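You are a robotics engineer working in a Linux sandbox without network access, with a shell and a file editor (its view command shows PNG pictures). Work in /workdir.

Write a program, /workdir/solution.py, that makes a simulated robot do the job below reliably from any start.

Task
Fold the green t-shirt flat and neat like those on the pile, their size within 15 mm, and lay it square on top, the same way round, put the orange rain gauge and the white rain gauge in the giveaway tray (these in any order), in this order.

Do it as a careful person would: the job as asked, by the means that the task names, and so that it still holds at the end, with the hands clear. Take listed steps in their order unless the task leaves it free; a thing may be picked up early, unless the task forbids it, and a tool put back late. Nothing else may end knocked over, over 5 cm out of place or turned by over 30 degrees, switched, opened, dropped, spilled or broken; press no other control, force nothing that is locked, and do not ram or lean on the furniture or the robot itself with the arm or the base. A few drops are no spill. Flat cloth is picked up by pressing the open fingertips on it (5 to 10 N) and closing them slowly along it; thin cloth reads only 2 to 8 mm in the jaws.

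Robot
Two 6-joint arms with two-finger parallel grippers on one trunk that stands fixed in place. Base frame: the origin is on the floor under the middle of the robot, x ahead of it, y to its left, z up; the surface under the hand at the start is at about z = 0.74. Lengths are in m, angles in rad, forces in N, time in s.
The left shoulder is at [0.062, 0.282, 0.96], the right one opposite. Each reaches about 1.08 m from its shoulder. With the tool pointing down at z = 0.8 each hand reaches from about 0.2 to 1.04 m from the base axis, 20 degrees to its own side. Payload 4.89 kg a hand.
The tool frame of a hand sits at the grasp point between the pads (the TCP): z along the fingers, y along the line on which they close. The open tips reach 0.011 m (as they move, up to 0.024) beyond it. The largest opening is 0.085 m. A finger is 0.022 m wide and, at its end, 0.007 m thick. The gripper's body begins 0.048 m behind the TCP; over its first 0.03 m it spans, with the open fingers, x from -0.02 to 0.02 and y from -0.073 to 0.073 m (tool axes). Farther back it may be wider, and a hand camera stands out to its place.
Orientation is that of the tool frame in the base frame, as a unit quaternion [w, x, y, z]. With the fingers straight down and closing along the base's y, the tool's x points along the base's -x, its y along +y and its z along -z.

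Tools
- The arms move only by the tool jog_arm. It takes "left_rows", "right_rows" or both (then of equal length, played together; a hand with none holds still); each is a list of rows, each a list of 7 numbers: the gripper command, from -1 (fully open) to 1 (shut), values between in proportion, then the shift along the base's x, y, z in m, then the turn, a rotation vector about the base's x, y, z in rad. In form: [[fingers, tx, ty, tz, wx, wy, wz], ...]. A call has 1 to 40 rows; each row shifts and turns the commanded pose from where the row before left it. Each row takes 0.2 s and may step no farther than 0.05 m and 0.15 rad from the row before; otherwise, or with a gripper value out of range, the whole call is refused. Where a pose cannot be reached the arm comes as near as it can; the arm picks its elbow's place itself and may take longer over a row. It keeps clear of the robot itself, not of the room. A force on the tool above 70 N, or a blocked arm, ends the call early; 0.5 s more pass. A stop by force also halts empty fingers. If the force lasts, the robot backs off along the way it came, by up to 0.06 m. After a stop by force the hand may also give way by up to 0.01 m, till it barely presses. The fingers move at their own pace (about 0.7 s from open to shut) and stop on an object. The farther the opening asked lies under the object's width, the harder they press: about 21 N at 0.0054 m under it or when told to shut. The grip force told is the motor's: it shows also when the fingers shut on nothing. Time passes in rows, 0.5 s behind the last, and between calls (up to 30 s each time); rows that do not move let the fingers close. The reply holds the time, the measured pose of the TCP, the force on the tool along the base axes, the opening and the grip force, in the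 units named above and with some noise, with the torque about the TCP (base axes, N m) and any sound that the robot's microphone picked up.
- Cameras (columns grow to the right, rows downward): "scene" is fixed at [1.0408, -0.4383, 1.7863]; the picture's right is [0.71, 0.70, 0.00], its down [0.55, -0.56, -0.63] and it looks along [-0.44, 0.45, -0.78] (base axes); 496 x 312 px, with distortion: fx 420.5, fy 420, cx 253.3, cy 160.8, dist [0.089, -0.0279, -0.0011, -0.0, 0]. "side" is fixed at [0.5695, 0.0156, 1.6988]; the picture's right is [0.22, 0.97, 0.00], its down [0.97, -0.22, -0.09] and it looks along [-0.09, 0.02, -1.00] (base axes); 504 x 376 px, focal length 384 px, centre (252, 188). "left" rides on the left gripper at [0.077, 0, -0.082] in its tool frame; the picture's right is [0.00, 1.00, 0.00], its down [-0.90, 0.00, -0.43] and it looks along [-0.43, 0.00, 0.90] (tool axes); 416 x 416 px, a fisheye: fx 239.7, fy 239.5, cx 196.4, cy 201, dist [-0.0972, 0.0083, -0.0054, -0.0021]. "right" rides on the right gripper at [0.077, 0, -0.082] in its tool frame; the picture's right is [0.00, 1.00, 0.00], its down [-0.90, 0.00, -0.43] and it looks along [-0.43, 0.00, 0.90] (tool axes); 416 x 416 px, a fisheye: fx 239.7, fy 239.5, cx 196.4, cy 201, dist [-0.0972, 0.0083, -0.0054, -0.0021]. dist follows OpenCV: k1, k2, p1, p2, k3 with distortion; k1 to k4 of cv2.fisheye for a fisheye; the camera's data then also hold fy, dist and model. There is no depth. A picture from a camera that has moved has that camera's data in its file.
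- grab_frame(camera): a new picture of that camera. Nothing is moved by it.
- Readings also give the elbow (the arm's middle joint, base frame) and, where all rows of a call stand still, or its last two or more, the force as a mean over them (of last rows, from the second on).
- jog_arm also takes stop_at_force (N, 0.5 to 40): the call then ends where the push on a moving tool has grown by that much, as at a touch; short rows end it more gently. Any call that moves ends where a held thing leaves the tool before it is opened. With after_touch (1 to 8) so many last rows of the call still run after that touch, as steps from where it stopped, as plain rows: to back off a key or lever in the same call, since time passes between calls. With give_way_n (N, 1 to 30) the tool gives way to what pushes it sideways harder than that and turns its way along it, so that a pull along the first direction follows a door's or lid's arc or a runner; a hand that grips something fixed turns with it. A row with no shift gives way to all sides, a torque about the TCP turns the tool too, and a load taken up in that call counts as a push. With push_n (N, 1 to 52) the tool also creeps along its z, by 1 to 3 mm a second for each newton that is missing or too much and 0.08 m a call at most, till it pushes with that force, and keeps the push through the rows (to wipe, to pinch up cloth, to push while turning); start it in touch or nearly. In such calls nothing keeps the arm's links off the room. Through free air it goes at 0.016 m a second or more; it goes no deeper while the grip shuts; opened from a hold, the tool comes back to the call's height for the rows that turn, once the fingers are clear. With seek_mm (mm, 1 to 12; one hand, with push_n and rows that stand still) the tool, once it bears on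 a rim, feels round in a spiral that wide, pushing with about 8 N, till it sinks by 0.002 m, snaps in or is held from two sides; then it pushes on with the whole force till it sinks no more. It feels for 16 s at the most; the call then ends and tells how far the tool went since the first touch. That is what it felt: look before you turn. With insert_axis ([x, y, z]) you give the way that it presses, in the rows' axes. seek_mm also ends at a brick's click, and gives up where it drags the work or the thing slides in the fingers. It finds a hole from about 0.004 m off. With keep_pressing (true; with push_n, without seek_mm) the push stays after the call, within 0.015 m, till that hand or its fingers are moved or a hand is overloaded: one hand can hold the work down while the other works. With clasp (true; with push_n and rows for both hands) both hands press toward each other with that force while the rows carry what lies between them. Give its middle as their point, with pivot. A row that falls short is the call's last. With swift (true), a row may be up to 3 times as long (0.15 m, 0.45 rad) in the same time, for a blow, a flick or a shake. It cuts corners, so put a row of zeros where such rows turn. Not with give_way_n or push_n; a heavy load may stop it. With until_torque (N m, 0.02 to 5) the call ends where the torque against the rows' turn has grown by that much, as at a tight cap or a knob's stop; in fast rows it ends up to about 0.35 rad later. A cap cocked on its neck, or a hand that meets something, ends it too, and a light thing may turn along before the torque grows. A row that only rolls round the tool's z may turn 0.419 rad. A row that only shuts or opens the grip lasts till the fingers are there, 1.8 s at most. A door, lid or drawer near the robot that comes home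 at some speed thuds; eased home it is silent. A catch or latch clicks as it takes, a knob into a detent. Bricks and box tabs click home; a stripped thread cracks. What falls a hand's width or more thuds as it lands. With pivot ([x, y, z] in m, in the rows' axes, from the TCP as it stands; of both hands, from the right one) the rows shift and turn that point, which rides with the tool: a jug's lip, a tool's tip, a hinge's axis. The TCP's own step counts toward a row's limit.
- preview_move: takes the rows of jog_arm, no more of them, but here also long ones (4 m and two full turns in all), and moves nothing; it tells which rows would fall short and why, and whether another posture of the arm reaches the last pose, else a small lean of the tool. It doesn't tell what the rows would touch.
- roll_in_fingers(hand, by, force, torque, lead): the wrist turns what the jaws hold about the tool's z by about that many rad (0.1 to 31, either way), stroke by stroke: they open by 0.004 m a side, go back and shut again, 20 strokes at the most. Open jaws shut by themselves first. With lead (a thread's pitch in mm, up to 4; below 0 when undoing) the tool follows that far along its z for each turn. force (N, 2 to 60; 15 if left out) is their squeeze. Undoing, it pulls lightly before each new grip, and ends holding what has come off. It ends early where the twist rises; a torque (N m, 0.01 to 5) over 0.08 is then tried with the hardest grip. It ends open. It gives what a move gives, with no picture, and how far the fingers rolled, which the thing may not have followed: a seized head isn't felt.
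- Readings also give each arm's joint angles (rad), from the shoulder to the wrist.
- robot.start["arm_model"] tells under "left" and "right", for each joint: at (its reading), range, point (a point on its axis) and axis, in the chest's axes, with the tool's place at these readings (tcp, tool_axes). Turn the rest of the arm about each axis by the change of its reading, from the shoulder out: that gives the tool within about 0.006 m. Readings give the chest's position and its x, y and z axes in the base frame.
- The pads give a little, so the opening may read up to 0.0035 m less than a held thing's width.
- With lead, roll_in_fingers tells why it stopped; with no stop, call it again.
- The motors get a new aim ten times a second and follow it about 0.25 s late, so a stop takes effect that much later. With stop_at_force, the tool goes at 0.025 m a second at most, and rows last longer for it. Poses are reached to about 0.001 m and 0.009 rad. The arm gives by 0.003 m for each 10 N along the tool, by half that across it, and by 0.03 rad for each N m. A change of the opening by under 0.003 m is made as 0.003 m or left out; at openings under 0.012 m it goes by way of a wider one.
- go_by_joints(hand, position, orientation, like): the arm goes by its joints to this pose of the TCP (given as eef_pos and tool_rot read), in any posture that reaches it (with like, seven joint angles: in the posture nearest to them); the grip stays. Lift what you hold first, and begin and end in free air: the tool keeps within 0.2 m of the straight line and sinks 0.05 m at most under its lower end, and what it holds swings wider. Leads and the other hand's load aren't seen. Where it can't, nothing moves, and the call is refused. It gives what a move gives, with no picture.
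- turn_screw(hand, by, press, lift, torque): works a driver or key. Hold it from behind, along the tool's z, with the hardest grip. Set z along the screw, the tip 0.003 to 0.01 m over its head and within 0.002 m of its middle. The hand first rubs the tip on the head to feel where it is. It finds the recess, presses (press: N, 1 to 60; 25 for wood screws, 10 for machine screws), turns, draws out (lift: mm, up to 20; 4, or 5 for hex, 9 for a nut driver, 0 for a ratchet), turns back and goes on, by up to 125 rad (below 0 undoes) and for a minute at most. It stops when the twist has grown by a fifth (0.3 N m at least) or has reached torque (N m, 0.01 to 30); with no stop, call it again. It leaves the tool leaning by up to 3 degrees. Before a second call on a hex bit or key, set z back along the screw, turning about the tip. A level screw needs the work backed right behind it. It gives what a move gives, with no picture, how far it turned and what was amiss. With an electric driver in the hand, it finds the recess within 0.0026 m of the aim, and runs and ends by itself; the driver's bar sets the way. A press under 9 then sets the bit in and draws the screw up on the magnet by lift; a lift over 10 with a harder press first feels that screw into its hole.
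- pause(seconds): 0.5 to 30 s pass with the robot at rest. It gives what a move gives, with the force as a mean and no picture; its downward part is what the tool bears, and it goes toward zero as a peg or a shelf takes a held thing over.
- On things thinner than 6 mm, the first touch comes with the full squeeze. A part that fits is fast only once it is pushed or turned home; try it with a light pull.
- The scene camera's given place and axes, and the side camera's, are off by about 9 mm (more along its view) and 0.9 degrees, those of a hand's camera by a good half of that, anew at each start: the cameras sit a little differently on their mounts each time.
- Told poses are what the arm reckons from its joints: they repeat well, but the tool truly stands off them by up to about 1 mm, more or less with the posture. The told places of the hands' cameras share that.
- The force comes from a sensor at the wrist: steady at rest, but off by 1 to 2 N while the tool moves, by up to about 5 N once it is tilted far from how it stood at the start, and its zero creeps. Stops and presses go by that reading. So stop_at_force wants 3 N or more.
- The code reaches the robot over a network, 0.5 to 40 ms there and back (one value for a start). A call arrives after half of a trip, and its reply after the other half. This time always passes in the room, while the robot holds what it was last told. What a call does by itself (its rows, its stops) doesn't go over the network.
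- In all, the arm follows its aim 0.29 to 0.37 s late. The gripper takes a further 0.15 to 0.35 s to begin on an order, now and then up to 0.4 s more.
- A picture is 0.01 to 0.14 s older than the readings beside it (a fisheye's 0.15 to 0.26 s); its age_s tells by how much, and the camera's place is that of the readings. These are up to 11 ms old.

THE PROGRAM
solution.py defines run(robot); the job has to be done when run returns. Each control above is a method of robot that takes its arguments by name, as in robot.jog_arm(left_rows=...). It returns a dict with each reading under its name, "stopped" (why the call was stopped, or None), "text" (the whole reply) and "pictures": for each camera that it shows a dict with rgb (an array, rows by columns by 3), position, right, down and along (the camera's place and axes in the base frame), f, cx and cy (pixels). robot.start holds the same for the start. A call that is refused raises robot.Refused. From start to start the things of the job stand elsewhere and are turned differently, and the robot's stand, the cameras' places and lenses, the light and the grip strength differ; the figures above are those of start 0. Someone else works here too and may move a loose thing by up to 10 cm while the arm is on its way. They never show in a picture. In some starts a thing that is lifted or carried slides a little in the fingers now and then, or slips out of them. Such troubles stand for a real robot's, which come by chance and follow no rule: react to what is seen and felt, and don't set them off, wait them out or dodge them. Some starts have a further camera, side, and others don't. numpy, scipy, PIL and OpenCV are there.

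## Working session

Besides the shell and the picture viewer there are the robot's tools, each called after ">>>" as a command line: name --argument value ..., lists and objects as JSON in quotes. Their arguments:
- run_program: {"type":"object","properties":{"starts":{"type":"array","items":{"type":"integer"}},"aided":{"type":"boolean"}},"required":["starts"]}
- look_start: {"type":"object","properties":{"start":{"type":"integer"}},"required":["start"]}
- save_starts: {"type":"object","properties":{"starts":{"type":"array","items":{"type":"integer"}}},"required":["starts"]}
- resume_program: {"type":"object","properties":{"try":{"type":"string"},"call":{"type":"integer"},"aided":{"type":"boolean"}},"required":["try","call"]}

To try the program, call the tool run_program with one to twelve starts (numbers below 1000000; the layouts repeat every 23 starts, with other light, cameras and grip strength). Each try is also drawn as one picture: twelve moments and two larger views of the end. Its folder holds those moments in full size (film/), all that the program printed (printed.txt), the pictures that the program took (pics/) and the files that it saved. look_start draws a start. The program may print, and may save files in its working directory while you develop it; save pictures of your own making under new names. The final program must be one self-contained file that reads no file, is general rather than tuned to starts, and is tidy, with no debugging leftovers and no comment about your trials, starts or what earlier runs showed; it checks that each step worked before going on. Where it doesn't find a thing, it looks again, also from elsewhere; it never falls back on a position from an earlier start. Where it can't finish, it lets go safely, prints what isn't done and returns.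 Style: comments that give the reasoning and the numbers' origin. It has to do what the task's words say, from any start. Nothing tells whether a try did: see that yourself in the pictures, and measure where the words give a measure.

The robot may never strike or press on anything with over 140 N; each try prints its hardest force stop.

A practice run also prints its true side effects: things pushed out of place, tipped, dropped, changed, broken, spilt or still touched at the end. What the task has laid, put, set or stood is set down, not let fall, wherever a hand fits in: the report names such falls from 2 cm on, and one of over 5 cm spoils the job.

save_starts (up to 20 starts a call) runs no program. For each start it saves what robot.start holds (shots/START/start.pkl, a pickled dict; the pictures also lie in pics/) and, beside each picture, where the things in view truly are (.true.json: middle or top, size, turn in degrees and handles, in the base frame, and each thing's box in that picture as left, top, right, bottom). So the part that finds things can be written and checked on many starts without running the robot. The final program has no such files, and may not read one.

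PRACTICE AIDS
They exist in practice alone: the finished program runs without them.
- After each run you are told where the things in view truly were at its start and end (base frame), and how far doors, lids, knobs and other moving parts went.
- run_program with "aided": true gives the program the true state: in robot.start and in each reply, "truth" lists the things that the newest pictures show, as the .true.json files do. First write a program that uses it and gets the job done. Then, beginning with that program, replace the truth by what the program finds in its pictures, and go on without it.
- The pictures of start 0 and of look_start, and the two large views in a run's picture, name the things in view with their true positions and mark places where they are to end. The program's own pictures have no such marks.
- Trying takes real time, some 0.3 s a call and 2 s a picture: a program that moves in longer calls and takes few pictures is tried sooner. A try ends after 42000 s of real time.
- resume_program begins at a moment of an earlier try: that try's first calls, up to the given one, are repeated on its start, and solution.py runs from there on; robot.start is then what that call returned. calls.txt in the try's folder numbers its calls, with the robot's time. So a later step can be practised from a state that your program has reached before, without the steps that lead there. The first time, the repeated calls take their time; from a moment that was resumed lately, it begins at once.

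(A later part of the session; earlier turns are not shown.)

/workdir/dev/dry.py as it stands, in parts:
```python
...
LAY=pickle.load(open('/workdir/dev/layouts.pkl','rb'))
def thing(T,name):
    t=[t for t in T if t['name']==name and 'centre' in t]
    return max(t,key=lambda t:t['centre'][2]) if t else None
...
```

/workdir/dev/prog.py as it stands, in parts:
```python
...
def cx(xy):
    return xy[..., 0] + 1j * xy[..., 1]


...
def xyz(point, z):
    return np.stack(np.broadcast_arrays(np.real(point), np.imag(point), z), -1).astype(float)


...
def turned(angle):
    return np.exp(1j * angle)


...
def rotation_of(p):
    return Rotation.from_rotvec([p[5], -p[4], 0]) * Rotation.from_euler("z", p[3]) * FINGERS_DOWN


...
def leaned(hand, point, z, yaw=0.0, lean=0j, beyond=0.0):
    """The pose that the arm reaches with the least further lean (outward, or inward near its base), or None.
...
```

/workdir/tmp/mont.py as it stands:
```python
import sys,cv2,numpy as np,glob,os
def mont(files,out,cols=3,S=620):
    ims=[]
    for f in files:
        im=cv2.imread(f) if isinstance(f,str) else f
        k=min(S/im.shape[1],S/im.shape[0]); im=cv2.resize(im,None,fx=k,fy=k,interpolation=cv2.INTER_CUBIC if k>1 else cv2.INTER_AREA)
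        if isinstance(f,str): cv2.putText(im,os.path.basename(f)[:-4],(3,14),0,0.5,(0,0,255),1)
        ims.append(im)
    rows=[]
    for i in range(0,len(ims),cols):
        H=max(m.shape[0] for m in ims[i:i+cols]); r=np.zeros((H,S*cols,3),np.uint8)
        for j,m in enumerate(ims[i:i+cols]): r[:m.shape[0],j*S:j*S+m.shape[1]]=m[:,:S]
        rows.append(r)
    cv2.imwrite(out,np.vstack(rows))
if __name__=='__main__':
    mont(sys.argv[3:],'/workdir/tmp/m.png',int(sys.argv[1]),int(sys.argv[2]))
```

View /workdir/tmp/m.png

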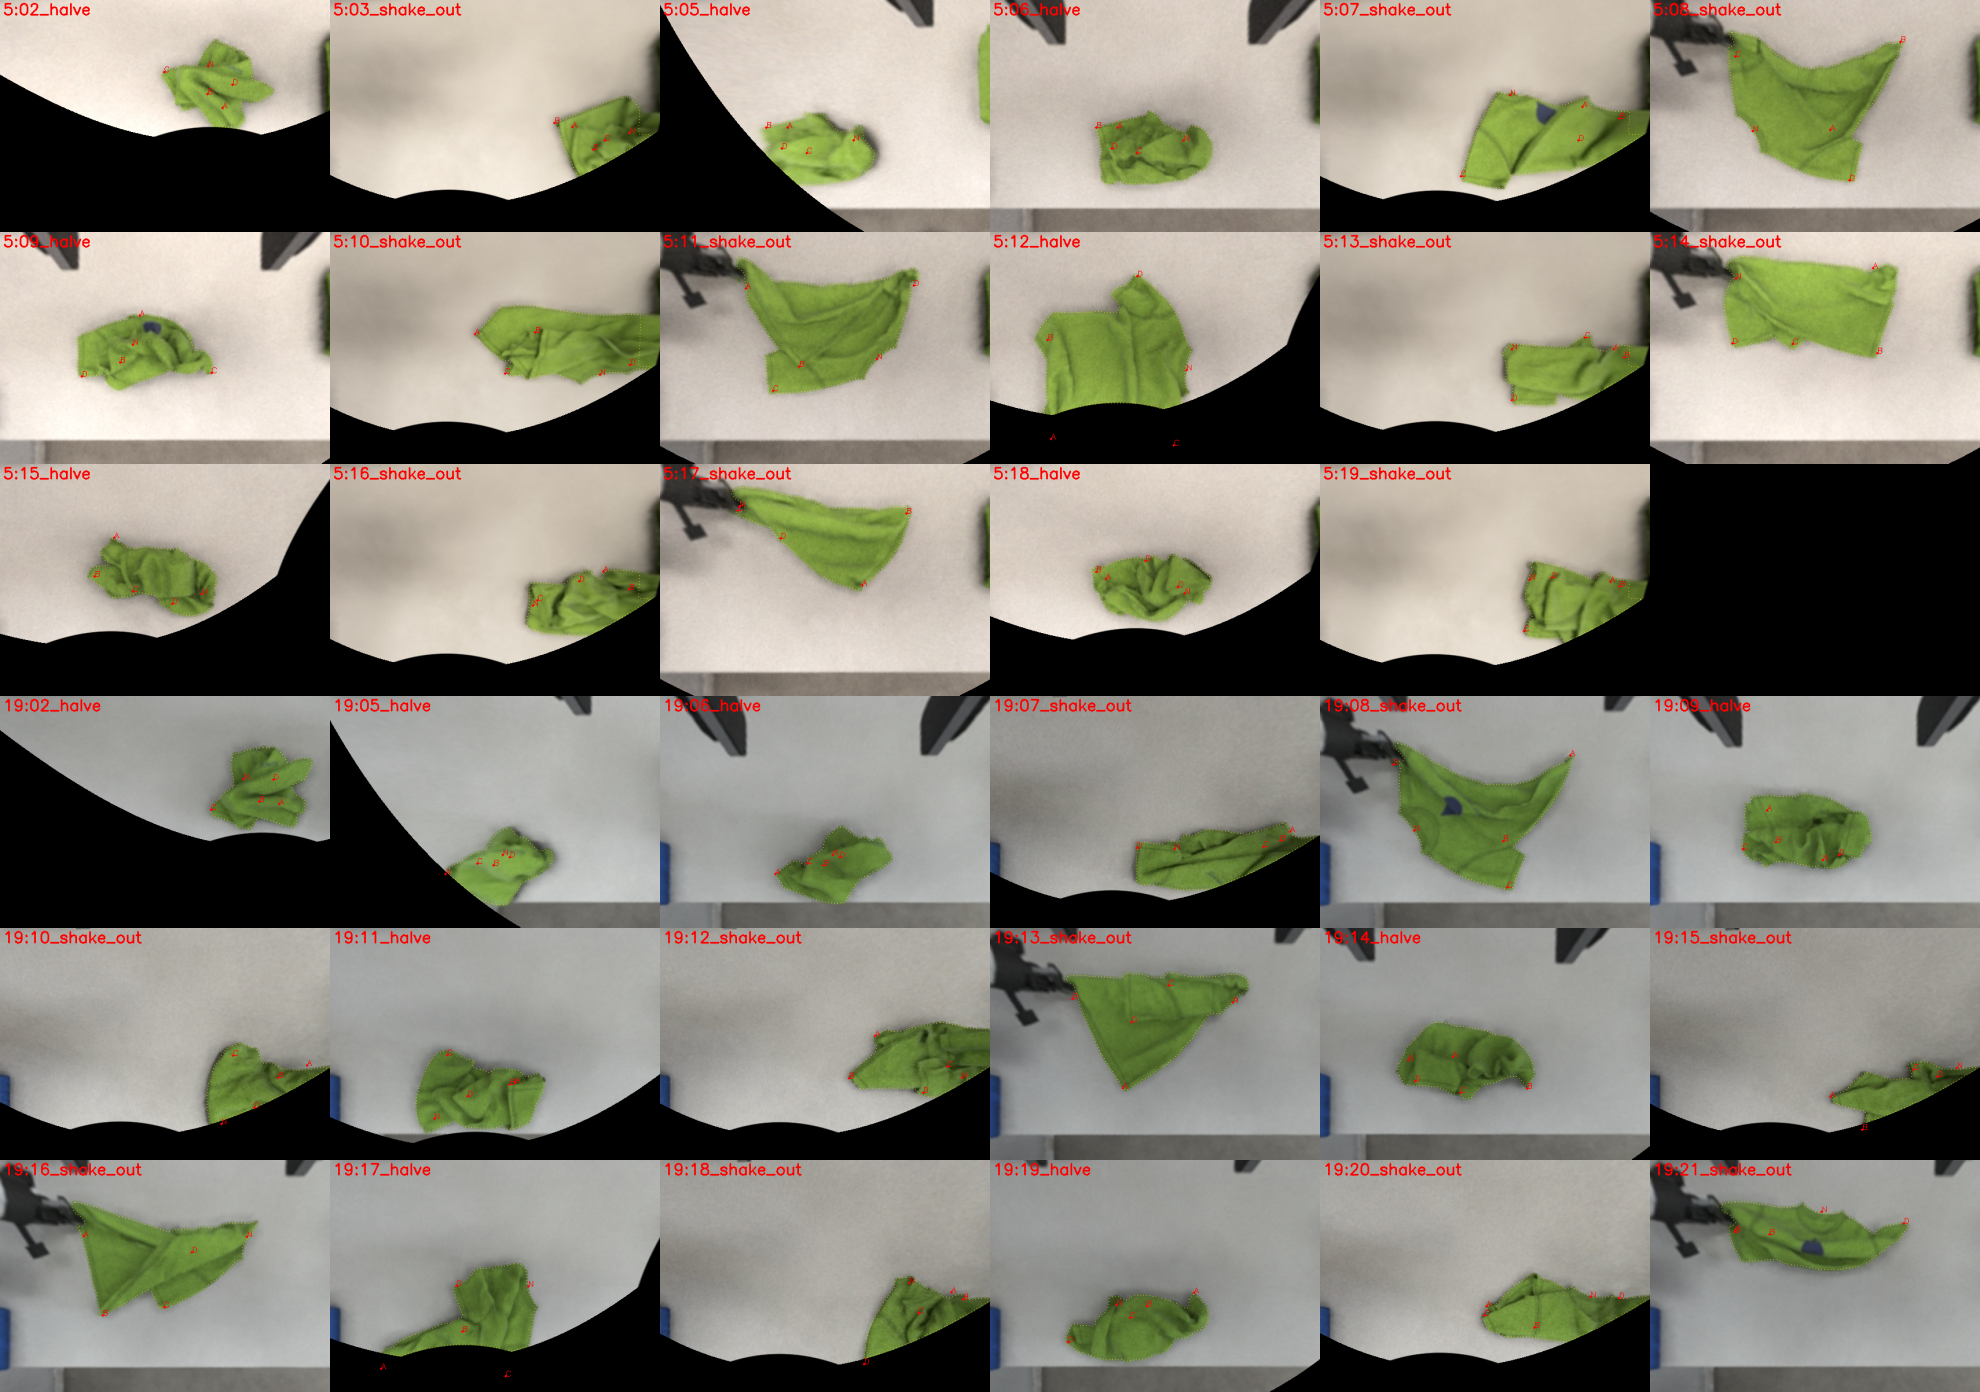

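```bash
cd /workdir && sed -n 186,246p runs/021_start2/log.txt | cut -c1-200; ls runs/021_start2/pics | tail -70 | tr '\n' ' '; tail -5 runs/021_start2/calls.txt | cut -c1-200
```

```text
  jog#197 t=336.8 fill_tray>in_tray>locate_gauge>view>travel L [0.729 0.401 1.   ] 0.0852 R [ 0.748 -0.45   1.04 ] 0.0852 F 1 1  
GAUGE orange 0.779+0.400j err 0.001-0.000j 0
  jog#199 t=338.8 fill_tray>put_in_tray>locate_tray>view>travel L [0.829 0.021 1.02 ] 0.0852 R [ 0.748 -0.45   1.04 ] 0.0852 F 1 1  
TRAY 0.770+0.021j 1.57 err ('0.002+0.000j', '-0.000')
  jog#201 t=340.8 fill_tray>put_in_tray>carry_gauge>locate_gauge>view>travel L [0.728 0.4   1.   ] 0.0852 R [ 0.748 -0.45   1.04 ] 0.0852 F 1 1  
GAUGE orange 0.778+0.400j err 0.000+0.000j 0
  jog#203 t=342.7 fill_tray>put_in_tray>carry_gauge>travel L [0.779 0.4   0.89 ] 0.0751 R [ 0.748 -0.45   1.04 ] 0.0852 F 1 1  
  jog#205 t=346.2 fill_tray>put_in_tray>carry_gauge>touches L [0.78 0.4  0.82] 0.0751 R [ 0.748 -0.45   1.04 ] 0.0852 F 1 0  
  jog#206 t=348.4 fill_tray>put_in_tray>carry_gauge L [0.78 0.4  0.82] 0.0408 R [ 0.748 -0.45   1.04 ] 0.0852 F 1 1  
  jog#207 t=353.7 fill_tray>put_in_tray>carry_gauge L [ 0.769 -0.015  0.84 ] 0.0408 R [ 0.748 -0.45   1.04 ] 0.0852 F 1 0  
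  jog#208 t=355.3 fill_tray>put_in_tray>carry_gauge>touches L [ 0.77  -0.016  0.824] 0.0408 R [ 0.748 -0.45   1.04 ] 0.0852 F 2 0 STOP stopped in row 1 (left hand): the force on the tool changed by as
  jog#209 t=356.8 fill_tray>put_in_tray>carry_gauge>let_go L [ 0.77  -0.016  0.824] 0.0744 R [ 0.748 -0.45   1.04 ] 0.0852 F 1 0  
  jog#210 t=358.1 fill_tray>put_in_tray>carry_gauge>let_go L [ 0.77  -0.015  0.95 ] 0.0744 R [ 0.748 -0.45   1.04 ] 0.0852 F 1 1  
  jog#211 t=360.2 fill_tray>in_tray>locate_gauge>view>travel L [ 0.719 -0.016  1.001] 0.0852 R [ 0.748 -0.45   1.04 ] 0.0852 F 1 1  
  jog#213 t=361.9 fill_tray>in_tray>locate_gauge>view>travel L [0.698 0.094 1.   ] 0.0852 R [ 0.748 -0.451  1.041] 0.0852 F 1 0  
  jog#215 t=363.7 fill_tray>in_tray>locate_gauge>view>travel L [0.878 0.094 1.   ] 0.0852 R [ 0.748 -0.451  1.041] 0.0852 F 1 0  
GAUGE orange 0.771-0.017j err 0.001-0.002j 0
  jog#217 t=365.6 fill_tray>in_tray>locate_gauge>view>travel L [0.805 0.399 1.   ] 0.0852 R [ 0.748 -0.45   1.041] 0.0852 F 0 1  
GAUGE white 0.855+0.399j err 0.000-0.000j 0
  jog#219 t=367.8 fill_tray>put_in_tray>locate_tray>view>travel L [0.83  0.021 1.02 ] 0.0852 R [ 0.748 -0.45   1.041] 0.0852 F 1 1  
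TRAY 0.770+0.021j 1.57 err ('0.002+0.000j', '-0.000')
  jog#221 t=369.8 fill_tray>put_in_tray>carry_gauge>locate_gauge>view>travel L [0.805 0.399 1.   ] 0.0852 R [ 0.748 -0.45   1.041] 0.0852 F 1 1  
GAUGE white 0.855+0.399j err -0.000+0.000j 0
  jog#223 t=371.6 fill_tray>put_in_tray>carry_gauge>travel L [0.855 0.399 0.89 ] 0.0751 R [ 0.748 -0.45   1.041] 0.0852 F 1 0  
  jog#225 t=375.1 fill_tray>put_in_tray>carry_gauge>touches L [0.856 0.399 0.82 ] 0.0751 R [ 0.748 -0.45   1.041] 0.0852 F 1 0  
  jog#226 t=377.5 fill_tray>put_in_tray>carry_gauge L [0.856 0.399 0.82 ] 0.0412 R [ 0.748 -0.45   1.041] 0.0852 F 1 0  
  jog#227 t=382.0 fill_tray>put_in_tray>carry_gauge L [0.77  0.058 0.84 ] 0.0412 R [ 0.748 -0.45   1.041] 0.0852 F 1 0  
  jog#228 t=383.6 fill_tray>put_in_tray>carry_gauge>touches L [0.77  0.059 0.824] 0.0412 R [ 0.748 -0.45   1.041] 0.0852 F 1 0 STOP stopped in row 1 (left hand): the force on the tool changed by as mu
  jog#229 t=385.1 fill_tray>put_in_tray>carry_gauge>let_go L [0.77  0.059 0.824] 0.0747 R [ 0.748 -0.45   1.041] 0.0852 F 1 0  
  jog#230 t=386.4 fill_tray>put_in_tray>carry_gauge>let_go L [0.77  0.059 0.95 ] 0.0747 R [ 0.748 -0.45   1.041] 0.0852 F 1 0  
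  jog#231 t=388.6 fill_tray>in_tray>locate_gauge>view>travel L [0.72  0.058 1.   ] 0.0848 R [ 0.748 -0.45   1.041] 0.0852 F 1 1  
  jog#233 t=390.0 fill_tray>in_tray>locate_gauge>view>travel L [0.698 0.095 1.   ] 0.0848 R [ 0.748 -0.45   1.041] 0.0852 F 1 1  
GAUGE white 0.831-0.062j err 0.061-0.120j 0
  jog#235 t=391.6 fill_tray>in_tray>locate_gauge>view>travel L [ 0.781 -0.063  1.   ] 0.0848 R [ 0.748 -0.45   1.041] 0.0852 F 0 1  
GAUGE white 0.770+0.058j err 0.000-0.000j 0
  jog#237 t=393.3 fill_tray>in_tray>locate_gauge>view>travel L [0.721 0.059 1.001] 0.0848 R [ 0.748 -0.45   1.041] 0.0852 F 1 1  
  jog#239 t=394.7 fill_tray>in_tray>locate_gauge>view>travel L [0.698 0.093 1.   ] 0.0848 R [ 0.748 -0.45   1.041] 0.0852 F 1 1  
GAUGE white 0.831-0.062j err 0.061-0.120j 0
  jog#241 t=396.5 fill_tray>in_tray>locate_gauge>view>travel L [ 0.78  -0.062  1.   ] 0.0848 R [ 0.748 -0.45   1.041] 0.0852 F 1 0  
  jog#243 t=398.3 fill_tray>in_tray>locate_gauge>view>travel L [0.698 0.094 1.   ] 0.0848 R [ 0.748 -0.45   1.041] 0.0852 F 1 0  
GAUGE white 0.831-0.062j err 0.061-0.120j 0
  jog#245 t=400.1 fill_tray>put_in_tray>locate_tray>view>travel L [0.83  0.021 1.02 ] 0.0848 R [ 0.749 -0.45   1.041] 0.0852 F 1 0  
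TRAY 0.769+0.021j 1.57 err ('0.001+0.000j', '-0.000')
  jog#247 t=401.4 fill_tray>put_in_tray>carry_gauge>locate_gauge>view>travel L [ 0.78  -0.062  1.   ] 0.0848 R [ 0.748 -0.45   1.041] 0.0852 F 1 0  
  jog#249 t=403.2 fill_tray>put_in_tray>carry_gauge>locate_gauge>view>travel L [0.698 0.094 1.   ] 0.0848 R [ 0.748 -0.45   1.041] 0.0852 F 1 0  
GAUGE white 0.830-0.062j err 0.060-0.120j 0
  jog#251 t=405.3 fill_tray>put_in_tray>carry_gauge>travel L [ 0.83  -0.061  0.89 ] 0.0747 R [ 0.749 -0.45   1.041] 0.0852 F 1 0  
  jog#253 t=407.9 fill_tray>put_in_tray>carry_gauge>travel L [0.771 0.058 0.89 ] 0.0747 R [ 0.748 -0.45   1.041] 0.0852 F 0 0  
  jog#255 t=411.4 fill_tray>put_in_tray>carry_gauge>touches L [0.769 0.058 0.82 ] 0.0747 R [ 0.748 -0.45   1.041] 0.0852 F 0 0  
  jog#256 t=413.8 fill_tray>put_in_tray>carry_gauge L [0.77  0.058 0.82 ] 0.0404 R [ 0.748 -0.45   1.041] 0.0852 F 0 0  
  jog#257 t=419.7 fill_tray>put_in_tray>carry_gauge L [0.77  0.059 0.851] 0.0393 R [ 0.748 -0.45   1.041] 0.0852 F 22 1  
  jog#258 t=420.7 fill_tray>put_in_tray>carry_gauge>touches L [0.77  0.058 0.85 ] 0.0384 R [ 0.748 -0.45   1.041] 0.0852 F 1 1 STOP stopped in row 1 (left hand): the force on the tool changed by as mu
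  jog#259 t=421.8 fill_tray>put_in_tray>carry_gauge>let_go>touches L [0.77  0.059 0.847] 0.0384 R [ 0.748 -0.45   1.041] 0.0852 F 2 1 STOP stopped in row 1 (left hand): the force on the tool changed b
  jog#260 t=423.3 fill_tray>put_in_tray>carry_gauge>let_go L [0.77  0.059 0.847] 0.0712 R [ 0.748 -0.45   1.041] 0.0852 F 1 1  
  jog#261 t=424.6 fill_tray>put_in_tray>carry_gauge>let_go L [0.77  0.059 0.95 ] 0.0712 R [ 0.748 -0.45   1.041] 0.0852 F 1 1  
  jog#262 t=426.7 fill_tray>in_tray>locate_gauge>view>travel L [0.718 0.059 1.   ] 0.0852 R [ 0.748 -0.45   1.041] 0.0852 F 1 1  
  jog#264 t=428.1 fill_tray>in_tray>locate_gauge>view>travel L [0.698 0.094 1.001] 0.0852 R [ 0.748 -0.45   1.041] 0.0852 F 1 1  
  jog#266 t=430.0 fill_tray>in_tray>locate_gauge>view>travel L [0.878 0.094 0.999] 0.0852 R [ 0.748 -0.45   1.041] 0.0852 F 1 1  
  jog#268 t=431.9 fill_tray>in_tray>locate_gauge>view>travel L [ 0.698 -0.157  1.   ] 0.0852 R [ 0.748 -0.45   1.041] 0.0852 F 1 1  
GAUGE white 0.758+0.134j err 0.013-0.019j 92
  jog#270 t=433.8 fill_tray>in_tray>locate_gauge>view>travel L [0.708 0.135 1.   ] 0.0852 R [ 0.748 -0.45   1.041] 0.0852 F 1 1  
277_left.json 277_left.png 280_left.json 280_left.png 282_left.json 282_left.png 284_left.json 284_left.png 286_left.json 286_left.png 288_left.json 288_left.png 290_left.json 290_left.png 292_left.json 292_left.png 302_left.json 302_left.png 304_left.json 304_left.png 306_left.json 306_left.png 308_left.json 308_left.png 310_left.json 310_left.png 312_left.json 312_left.png 314_left.json 314_left.png 316_left.json 316_left.png 318_left.json 318_left.png 321_left.json 321_left.png 323_left.json 323_left.png 325_left.json 325_left.png 327_left.json 327_left.png 329_left.json 329_left.png 331_left.json 331_left.png 333_left.json 333_left.png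 335_left.json 335_left.png 337_left.json 337_left.png 339_left.json 339_left.png 346_left.json 346_left.png 348_left.json 348_left.png 350_left.json 350_left.png 352_left.json 352_left.png 354_left.json 354_left.png 356_left.json 356_left.png 358_left.json 358_left.png 360_left.json 360_left.png 316 489.5 s jog_arm
317 489.5 s grab_frame
318 491.3 s jog_arm
319 491.3 s grab_frame
320 493.4 s jog_arm
```

```bash
cd /workdir && ls runs/021_start2/pics | grep png | sed -n '55,100p' | tr '\n' ' '; python - <<'EOF'
import json,glob
for f in sorted(glob.glob('/workdir/runs/021_start2/pics/2[3-9]*_left.json')+glob.glob('/workdir/runs/021_start2/pics/3[01]*_left.json')):
    j=json.load(open(f)); print(f[-13:],[round(x,3) for x in j['position']])
print(j)
EOF
```

```text
181_right.png 183_right.png 191_right.png 194_right.png 196_right.png 199_right.png 205_right.png 210_right.png 215_right.png 219_left.png 221_left.png 223_left.png 231_left.png 233_left.png 235_left.png 237_left.png 239_left.png 248_left.png 250_left.png 252_left.png 254_left.png 256_left.png 258_left.png 260_left.png 269_left.png 271_left.png 273_left.png 275_left.png 277_left.png 280_left.png 282_left.png 284_left.png 286_left.png 288_left.png 290_left.png 292_left.png 302_left.png 304_left.png 306_left.png 308_left.png 310_left.png 312_left.png 314_left.png 316_left.png 318_left.png 321_left.png 231_left.json [0.747, 0.022, 1.098]
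233_left.json [0.65, 0.402, 1.082]
235_left.json [0.748, 0.022, 1.098]
237_left.json [0.65, 0.401, 1.082]
239_left.json [0.689, 0.4, 0.959]
248_left.json [0.641, -0.015, 1.083]
250_left.json [0.62, 0.096, 1.082]
252_left.json [0.796, 0.095, 1.078]
254_left.json [0.727, 0.401, 1.082]
256_left.json [0.748, 0.022, 1.098]
258_left.json [0.727, 0.4, 1.082]
260_left.json [0.776, 0.4, 0.972]
269_left.json [0.641, 0.058, 1.082]
271_left.json [0.62, 0.095, 1.081]
273_left.json [0.699, -0.06, 1.079]
275_left.json [0.642, 0.059, 1.083]
277_left.json [0.619, 0.094, 1.082]
280_left.json [0.702, -0.061, 1.082]
282_left.json [0.619, 0.095, 1.082]
284_left.json [0.748, 0.023, 1.099]
286_left.json [0.702, -0.061, 1.082]
288_left.json [0.62, 0.095, 1.082]
290_left.json [0.747, -0.025, 0.959]
292_left.json [0.742, -0.015, 0.972]
302_left.json [0.64, 0.06, 1.082]
304_left.json [0.62, 0.094, 1.082]
306_left.json [0.796, 0.096, 1.078]
308_left.json [0.619, -0.156, 1.082]
310_left.json [0.629, 0.136, 1.082]
312_left.json [0.62, 0.094, 1.082]
314_left.json [0.796, 0.096, 1.077]
316_left.json [0.619, -0.156, 1.082]
318_left.json [0.747, 0.025, 1.099]
{'position': [0.7469, 0.0246, 1.0986], 'right': [0.0038, 0.9998, -0.0186], 'down': [0.8816, 0.0054, 0.472], 'along': [0.472, -0.0182, -0.8815], 'f': 239.7, 'cx': 196.4, 'cy': 201.0, 'fy': 239.5, 'dist': [-0.0972, 0.0083, -0.0054, -0.0021], 'model': 'fisheye', 'age_s': 0.188}
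```

```bash
cd /workdir && python - <<'EOF'
import sys,cv2; sys.path[:0]=['tmp']
from mont import mont
F=[]
for n in (233,248,252,256,269,271,273,284,302,308,310,318):
    im=cv2.imread(f'runs/021_start2/pics/{n}_left.png')[::-1,::-1].copy(); cv2.putText(im,str(n),(5,25),0,0.9,(0,0,255),2); F.append(im)
mont(F,'tmp/m.png',4,490)
EOF
```

```text
(no output)
```

View /workdir/tmp/m.png

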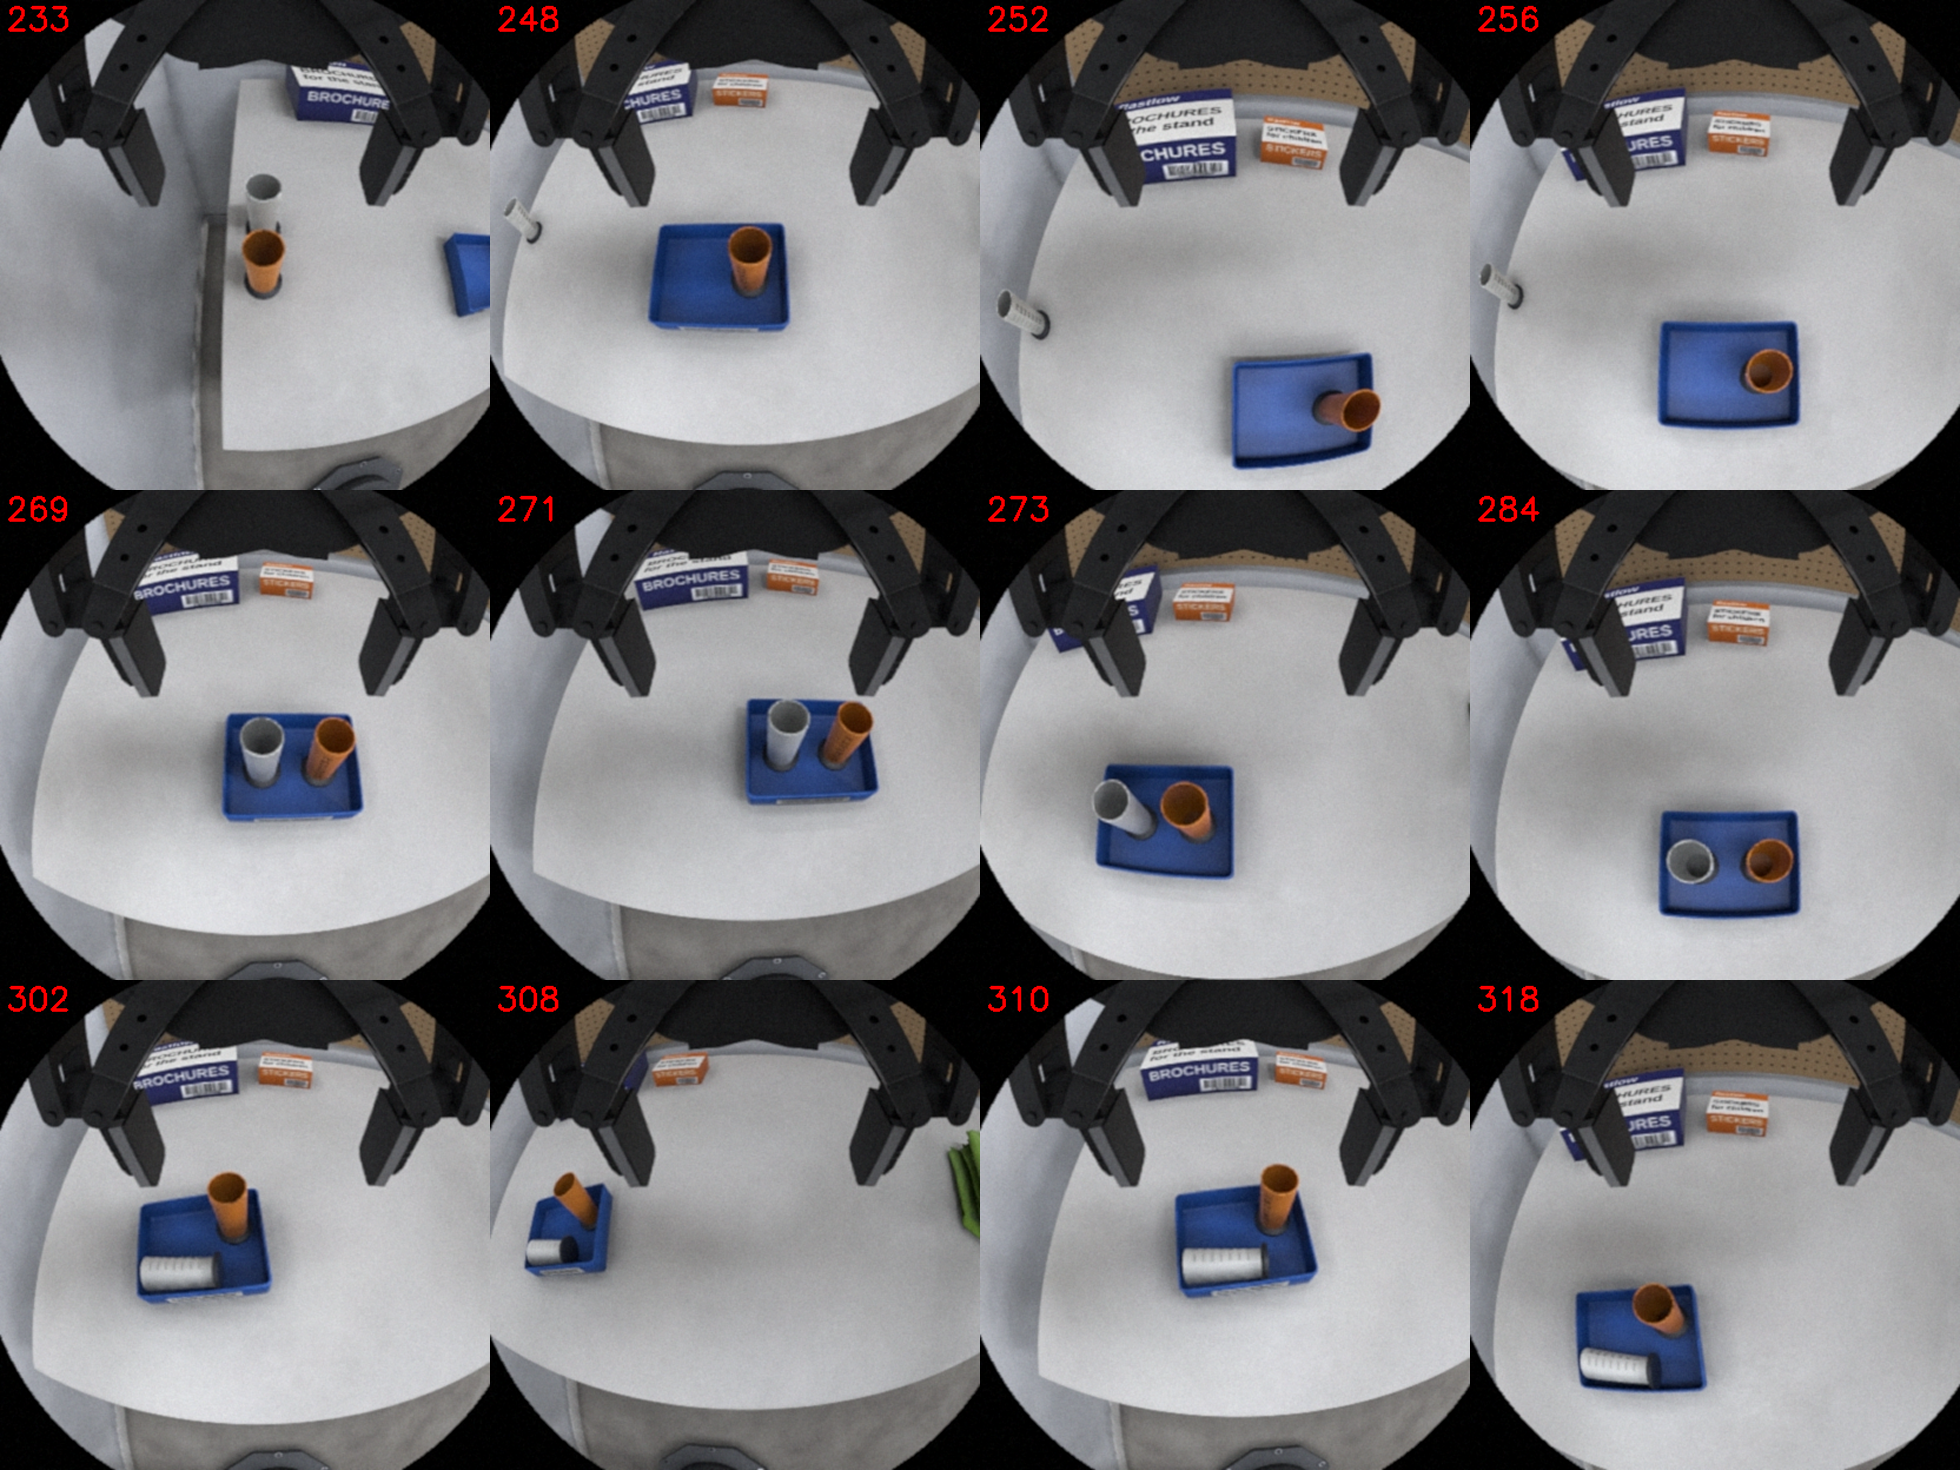

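```bash
cd /workdir && sed -n 34,70p runs/021_start3/log.txt | cut -c1-230; echo; sed -n 20,50p runs/021_start8/log.txt | cut -c1-200; cat runs/021_start2/printed.txt | head -20
```

```text
TRAY 0.524+0.135j 1.87 err ('0.000+0.000j', '0.002')
  jog#54 t=48.3 set_aside>locate_gauge>view>travel L [0.716 0.053 0.999] 0.0853 R [ 0.604 -0.45   1.04 ] 0.0853 F 0 0  
GAUGE orange 0.770+0.049j err -0.000-0.001j 0
  jog#56 t=49.9 set_aside>locate_gauge>view>travel L [0.61 0.14 1.  ] 0.0853 R [ 0.604 -0.45   1.04 ] 0.0853 F 1 1  
GAUGE white 0.667+0.139j err 0.000+0.001j 0
  jog#58 t=51.4 set_aside>carry_gauge>locate_gauge>view>travel L [0.619 0.138 1.   ] 0.0853 R [ 0.604 -0.45   1.04 ] 0.0853 F 1 1  
GAUGE white 0.667+0.139j err 0.000+0.001j 0
  jog#60 t=53.2 set_aside>carry_gauge>travel L [0.667 0.139 0.89 ] 0.0751 R [ 0.604 -0.45   1.04 ] 0.0853 F 0 1  
  jog#62 t=56.7 set_aside>carry_gauge>touches L [0.667 0.139 0.82 ] 0.0751 R [ 0.604 -0.45   1.04 ] 0.0853 F 0 1  
  jog#63 t=58.9 set_aside>carry_gauge L [0.667 0.139 0.82 ] 0.0405 R [ 0.604 -0.45   1.04 ] 0.0853 F 0 1  
  jog#64 t=61.8 set_aside>carry_gauge L [0.634 0.458 0.828] 0.0405 R [ 0.604 -0.45   1.04 ] 0.0853 F 1 1  
  jog#65 t=63.1 set_aside>carry_gauge>touches L [0.634 0.459 0.82 ] 0.0405 R [ 0.604 -0.45   1.04 ] 0.0853 F 1 1 STOP stopped in row 1 (left hand): the force on the tool changed by as much as was asked; the commanded pose now lies
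  jog#66 t=64.4 set_aside>carry_gauge>let_go L [0.634 0.459 0.82 ] 0.0745 R [ 0.604 -0.45   1.04 ] 0.0853 F 1 1  
  jog#67 t=65.7 set_aside>carry_gauge>let_go L [0.634 0.459 0.95 ] 0.0745 R [ 0.604 -0.45   1.04 ] 0.0853 F 1 1  
  jog#68 t=66.9 set_aside>locate_gauge>view>travel L [0.584 0.459 1.   ] 0.0853 R [ 0.604 -0.45   1.04 ] 0.0853 F 0 1  
GAUGE white 0.634+0.459j err 0.000+0.000j 0
  jog#70 t=69.0 set_aside>carry_gauge>locate_gauge>view>travel L [0.719 0.049 0.999] 0.0853 R [ 0.604 -0.451  1.04 ] 0.0853 F 0 0  
GAUGE orange 0.770+0.049j err -0.000-0.001j 0
  jog#72 t=70.8 set_aside>carry_gauge>travel L [0.77 0.05 0.89] 0.0751 R [ 0.604 -0.451  1.04 ] 0.0853 F 0 1  
  jog#74 t=74.3 set_aside>carry_gauge>touches L [0.77  0.049 0.82 ] 0.0751 R [ 0.604 -0.451  1.04 ] 0.0853 F 0 1  
  jog#75 t=76.2 set_aside>carry_gauge L [0.769 0.049 0.82 ] 0.0000 R [ 0.604 -0.451  1.04 ] 0.0853 F 0 1  
SETBACK ('the fingers missed the orange gauge',) set_aside>carry_gauge
Once more: the fingers missed the orange gauge
  jog#76 t=77.7 set_aside>let_go L [0.769 0.049 0.82 ] 0.0326 R [ 0.604 -0.451  1.04 ] 0.0853 F 1 1  
  jog#77 t=79.0 set_aside>let_go L [0.77  0.049 0.95 ] 0.0326 R [ 0.604 -0.45   1.04 ] 0.0853 F 1 0  
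  jog#78 t=81.0 set_aside>carry_gauge>locate_gauge>view>travel L [0.719 0.05  1.   ] 0.0853 R [ 0.604 -0.451  1.04 ] 0.0853 F 0 0  
GAUGE orange 0.822+0.065j err 0.000+0.000j 0
  jog#80 t=83.0 set_aside>carry_gauge>travel L [0.823 0.066 0.89 ] 0.0751 R [ 0.604 -0.451  1.039] 0.0853 F 0 1  
  jog#82 t=86.5 set_aside>carry_gauge>touches L [0.822 0.065 0.82 ] 0.0751 R [ 0.604 -0.451  1.04 ] 0.0853 F 1 1  
  jog#83 t=88.7 set_aside>carry_gauge L [0.821 0.065 0.82 ] 0.0405 R [ 0.604 -0.451  1.04 ] 0.0853 F 0 1  
  jog#84 t=92.0 set_aside>carry_gauge L [0.71  0.46  0.828] 0.0394 R [ 0.604 -0.45   1.04 ] 0.0853 F 1 1  
  jog#85 t=93.3 set_aside>carry_gauge>touches L [0.709 0.459 0.82 ] 0.0394 R [ 0.604 -0.451  1.04 ] 0.0853 F 1 1 STOP stopped in row 1 (left hand): the force on the tool changed by as much as was asked; the commanded pose now lies
  jog#86 t=94.6 set_aside>carry_gauge>let_go L [0.709 0.459 0.82 ] 0.0724 R [ 0.604 -0.451  1.04 ] 0.0853 F 1 1  
  jog#87 t=95.9 set_aside>carry_gauge>let_go L [0.709 0.459 0.95 ] 0.0724 R [ 0.604 -0.45   1.04 ] 0.0853 F 1 1  
  jog#88 t=97.4 set_aside>locate_gauge>view>travel L [0.658 0.459 1.   ] 0.0853 R [ 0.604 -0.45   1.04 ] 0.0853 F 0 1  
GAUGE orange 0.710+0.459j err 0.000-0.000j 0
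  jog#90 t=99.4 set_aside>locate_tray>view>travel L [0.585 0.135 1.02 ] 0.0853 R [ 0.604 -0.45   1.04 ] 0.0853 F 1 1  

SHIRT look open 0.2 own [[0.425, -0.232, 0.746], [0.451, -0.185, 0.742], [0.489, -0.243, 0.741], [0.479, -0.063, 0.747]] neck [0.52, -0.171, 0.742] top 0.82
  jog#31 t=25.9 travel L [0.501 0.419 1.041] 0.0852 R [ 0.5   -0.451  1.04 ] 0.0852 F 1 0  
  jog#32 t=28.2 set_aside>calibrate>locate_gauge>view>travel L [ 0.61  -0.022  1.   ] 0.0852 R [ 0.5   -0.451  1.04 ] 0.0852 F 1 0  
GAUGE orange 0.660-0.021j err -0.006-0.005j 0
  jog#34 t=30.1 set_aside>calibrate>calibrate>travel L [ 0.432 -0.039  1.002] 0.0852 R [ 0.5   -0.451  1.04 ] 0.0852 F 2 1  
  jog#36 t=31.8 set_aside>calibrate>calibrate>travel L [0.635 0.058 0.91 ] 0.0852 R [ 0.5   -0.451  1.04 ] 0.0852 F 1 0  
  jog#38 t=33.9 set_aside>calibrate>calibrate>travel L [ 0.487 -0.163  0.979] 0.0852 R [ 0.5   -0.451  1.04 ] 0.0852 F 1 0  
  jog#40 t=35.4 set_aside>calibrate>calibrate>travel L [ 0.567 -0.085  0.919] 0.0852 R [ 0.5   -0.451  1.04 ] 0.0852 F 2 0  
  jog#42 t=36.8 set_aside>calibrate>calibrate>travel L [0.609 0.004 1.038] 0.0852 R [ 0.5  -0.45  1.04] 0.0852 F 2 0  
  jog#44 t=38.3 set_aside>calibrate>calibrate>travel L [0.653 0.092 0.919] 0.0852 R [ 0.5  -0.45  1.04] 0.0852 F 1 1  
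  jog#46 t=39.8 set_aside>calibrate>calibrate>travel L [0.664 0.203 0.978] 0.0852 R [ 0.5  -0.45  1.04] 0.0852 F 1 0  
  jog#48 t=41.8 set_aside>calibrate>calibrate>travel L [ 0.582 -0.051  0.91 ] 0.0852 R [ 0.5   -0.451  1.04 ] 0.0852 F 1 0  
  jog#50 t=43.5 set_aside>calibrate>calibrate>travel L [0.533 0.17  1.002] 0.0852 R [ 0.5   -0.451  1.04 ] 0.0852 F 2 0  
CAL left None [0. 0. 0. 0. 0. 0.]
  jog#52 t=45.9 set_aside>calibrate>locate_gauge>view>travel L [ 0.511 -0.046  1.   ] 0.0852 R [ 0.5   -0.451  1.04 ] 0.0852 F 0 0  
GAUGE white 0.560-0.044j err -0.006-0.005j 0
  jog#54 t=47.8 set_aside>calibrate>calibrate>travel L [ 0.332 -0.04   1.002] 0.0852 R [ 0.5   -0.451  1.04 ] 0.0852 F 2 0  
  jog#56 t=49.5 set_aside>calibrate>calibrate>travel L [0.544 0.037 0.909] 0.0852 R [ 0.5   -0.451  1.04 ] 0.0852 F 1 0  
  jog#58 t=51.6 set_aside>calibrate>calibrate>travel L [ 0.373 -0.169  0.978] 0.0852 R [ 0.5   -0.451  1.04 ] 0.0852 F 2 1  
  jog#60 t=53.0 set_aside>calibrate>calibrate>travel L [ 0.461 -0.1    0.919] 0.0852 R [ 0.5   -0.451  1.04 ] 0.0852 F 2 1  
  jog#62 t=54.5 set_aside>calibrate>calibrate>travel L [ 0.512 -0.014  1.038] 0.0852 R [ 0.5  -0.45  1.04] 0.0852 F 2 0  
  jog#64 t=56.0 set_aside>calibrate>calibrate>travel L [0.564 0.069 0.919] 0.0852 R [ 0.5  -0.45  1.04] 0.0852 F 0 0  
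  jog#66 t=57.4 set_aside>calibrate>calibrate>travel L [0.587 0.178 0.978] 0.0852 R [ 0.5  -0.45  1.04] 0.0852 F 2 1  
  jog#68 t=59.5 set_aside>calibrate>calibrate>travel L [ 0.48  -0.066  0.909] 0.0852 R [ 0.5   -0.451  1.04 ] 0.0852 F 1 1  
  jog#70 t=61.1 set_aside>calibrate>calibrate>travel L [0.452 0.158 1.002] 0.0852 R [ 0.5  -0.45  1.04] 0.0852 F 2 0  
CAL left 0.567-0.039j [-0.59   6.404 -1.014  1.14  12.757  4.104]
  jog#72 t=63.7 set_aside>locate_tray>view>travel L [0.558 0.217 1.02 ] 0.0852 R [ 0.5   -0.451  1.04 ] 0.0852 F 0 1  
TRAY 0.502+0.221j -0.02 err ('0.001-0.000j', '-0.007')
  jog#74 t=65.4 set_aside>locate_gauge>view>travel L [ 0.61  -0.021  1.   ] 0.0852 R [ 0.5  -0.45  1.04] 0.0852 F 1 1  
GAUGE orange 0.666-0.017j err -0.000-0.001j 0
  jog#76 t=66.8 set_aside>locate_gauge>view>travel L [ 0.511 -0.044  1.001] 0.0852 R [ 0.5   -0.451  1.04 ] 0.0852 F 1 0  
```

```bash
cd /workdir && cat > tmp/e2.py <<'EOF'
import sys,pickle; sys.path[:0]=['/workdir/dev']
from dry import *
for S in range(23):
    T=LAY[S]; c=lambda n:complex(*thing(T,n)['centre'][:2]); t=c('giveaway tray'); out=[]
    for b in (0,0.14,0.28):
        p=leaned('left',t+0.06,1.02-b,beyond=b); cam=p[:3]+rotation_of(p).apply([0.077,0,-0.082]); ax=rotation_of(p).apply([-0.43,0,0.9])
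        worst=max(np.arccos(np.dot(ax,(q:=xyz(t+k,0.78)-cam))/np.linalg.norm(q)) for k in 0.1*turned(np.arange(0,6.3,0.2)))
        out.append('lean %.2f off %.3f ang %.2f'%(abs(cx(p[4:])),abs(cx(cam)-t),worst))
    print(S,np.round(t,2),*out,sep=' | ')
EOF
python tmp/e2.py; cat tmp/sub.py tmp/cat.py; grep -h "CAL left" runs/021_start*/log.txt
```

```text
0 | (0.5+0.25j) | lean 0.00 off 0.017 ang 0.70 | lean 0.00 off 0.017 ang 0.70 | lean 0.00 off 0.017 ang 0.70
1 | (0.42+0.16j) | lean 0.00 off 0.017 ang 0.70 | lean 0.00 off 0.017 ang 0.70 | lean 0.00 off 0.017 ang 0.70
2 | (0.77+0.02j) | lean 0.05 off 0.021 ang 0.74 | lean 0.05 off 0.028 ang 0.72 | lean 0.05 off 0.035 ang 0.70
3 | (0.52+0.14j) | lean 0.00 off 0.017 ang 0.70 | lean 0.00 off 0.017 ang 0.70 | lean 0.00 off 0.017 ang 0.70
4 | (0.52+0.16j) | lean 0.00 off 0.017 ang 0.70 | lean 0.00 off 0.017 ang 0.70 | lean 0.00 off 0.017 ang 0.70
5 | (0.77+0.08j) | lean 0.00 off 0.017 ang 0.70 | lean 0.00 off 0.017 ang 0.70 | lean 0.00 off 0.017 ang 0.70
6 | (0.45+0.11j) | lean 0.00 off 0.017 ang 0.70 | lean 0.00 off 0.017 ang 0.70 | lean 0.00 off 0.017 ang 0.70
7 | (0.47+0.04j) | lean 0.00 off 0.017 ang 0.70 | lean 0.00 off 0.017 ang 0.70 | lean 0.00 off 0.017 ang 0.70
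8 | (0.5+0.22j) | lean 0.00 off 0.017 ang 0.70 | lean 0.00 off 0.017 ang 0.70 | lean 0.00 off 0.017 ang 0.70
9 | (0.49+0.09j) | lean 0.00 off 0.017 ang 0.70 | lean 0.00 off 0.017 ang 0.70 | lean 0.00 off 0.017 ang 0.70
10 | (0.35+0.32j) | lean 0.00 off 0.017 ang 0.70 | lean 0.00 off 0.017 ang 0.70 | lean 0.00 off 0.017 ang 0.70
11 | (0.52+0.24j) | lean 0.00 off 0.017 ang 0.70 | lean 0.00 off 0.017 ang 0.70 | lean 0.00 off 0.017 ang 0.70
12 | (0.61+0.15j) | lean 0.00 off 0.017 ang 0.70 | lean 0.00 off 0.017 ang 0.70 | lean 0.00 off 0.017 ang 0.70
13 | (0.51+0.25j) | lean 0.00 off 0.017 ang 0.70 | lean 0.00 off 0.017 ang 0.70 | lean 0.00 off 0.017 ang 0.70
14 | (0.47-0.03j) | lean 0.00 off 0.017 ang 0.70 | lean 0.00 off 0.017 ang 0.70 | lean 0.00 off 0.017 ang 0.70
15 | (0.68+0.1j) | lean 0.00 off 0.017 ang 0.70 | lean 0.00 off 0.017 ang 0.70 | lean 0.00 off 0.017 ang 0.70
16 | (0.34+0.24j) | lean 0.00 off 0.017 ang 0.70 | lean 0.00 off 0.017 ang 0.70 | lean 0.00 off 0.017 ang 0.70
17 | (0.42+0.05j) | lean 0.00 off 0.017 ang 0.70 | lean 0.00 off 0.017 ang 0.70 | lean 0.00 off 0.017 ang 0.70
18 | (0.4+0.2j) | lean 0.00 off 0.017 ang 0.70 | lean 0.00 off 0.017 ang 0.70 | lean 0.00 off 0.017 ang 0.70
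19 | (0.81-0.06j) | lean 0.35 off 0.040 ang 0.98 | lean 0.25 off 0.069 ang 0.79 | lean 0.15 off 0.069 ang 0.70
20 | (0.72+0.46j) | lean 0.00 off 0.017 ang 0.70 | lean 0.00 off 0.017 ang 0.70 | lean 0.00 off 0.017 ang 0.70
21 | (0.56+0.09j) | lean 0.00 off 0.017 ang 0.70 | lean 0.00 off 0.017 ang 0.70 | lean 0.00 off 0.017 ang 0.70
22 | (0.73-0.02j) | lean 0.00 off 0.017 ang 0.70 | lean 0.00 off 0.017 ang 0.70 | lean 0.00 off 0.017 ang 0.70
def sub(f,*pairs):
    s=open(f).read()
    for a,b in pairs:
        assert s.count(a)==1,(f,a,s.count(a)); s=s.replace(a,b)
    open(f,'w').write(s)
import glob,sys
def build(upto='z'):
    return '\n\n'.join(open(f).read() for f in sorted(glob.glob('/workdir/src/*.py')) if f.split('/')[-1][0]<=upto)
if __name__=='__main__': open('/workdir/dev/prog.py','w').write(build(*sys.argv[1:]))
CAL left 0.792+0.138j [ 0.209 10.854  7.917 -0.388  2.549 -6.13 ]
CAL left 0.942+0.064j [ 1.29   5.721  7.346 -0.171  7.062  3.973]
CAL left 0.772+0.302j [-8.788  0.506 -2.977 -7.822  2.434 -0.889]
CAL left 0.770+0.050j [-4.09   1.824  7.144 -2.945  3.033 -1.78 ]
CAL left 0.752+0.370j [-0.938  1.477 -5.565  2.497  4.721  4.908]
CAL left None [0. 0. 0. 0. 0. 0.]
CAL left 0.567-0.039j [-0.59   6.404 -1.014  1.14  12.757  4.104]
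```

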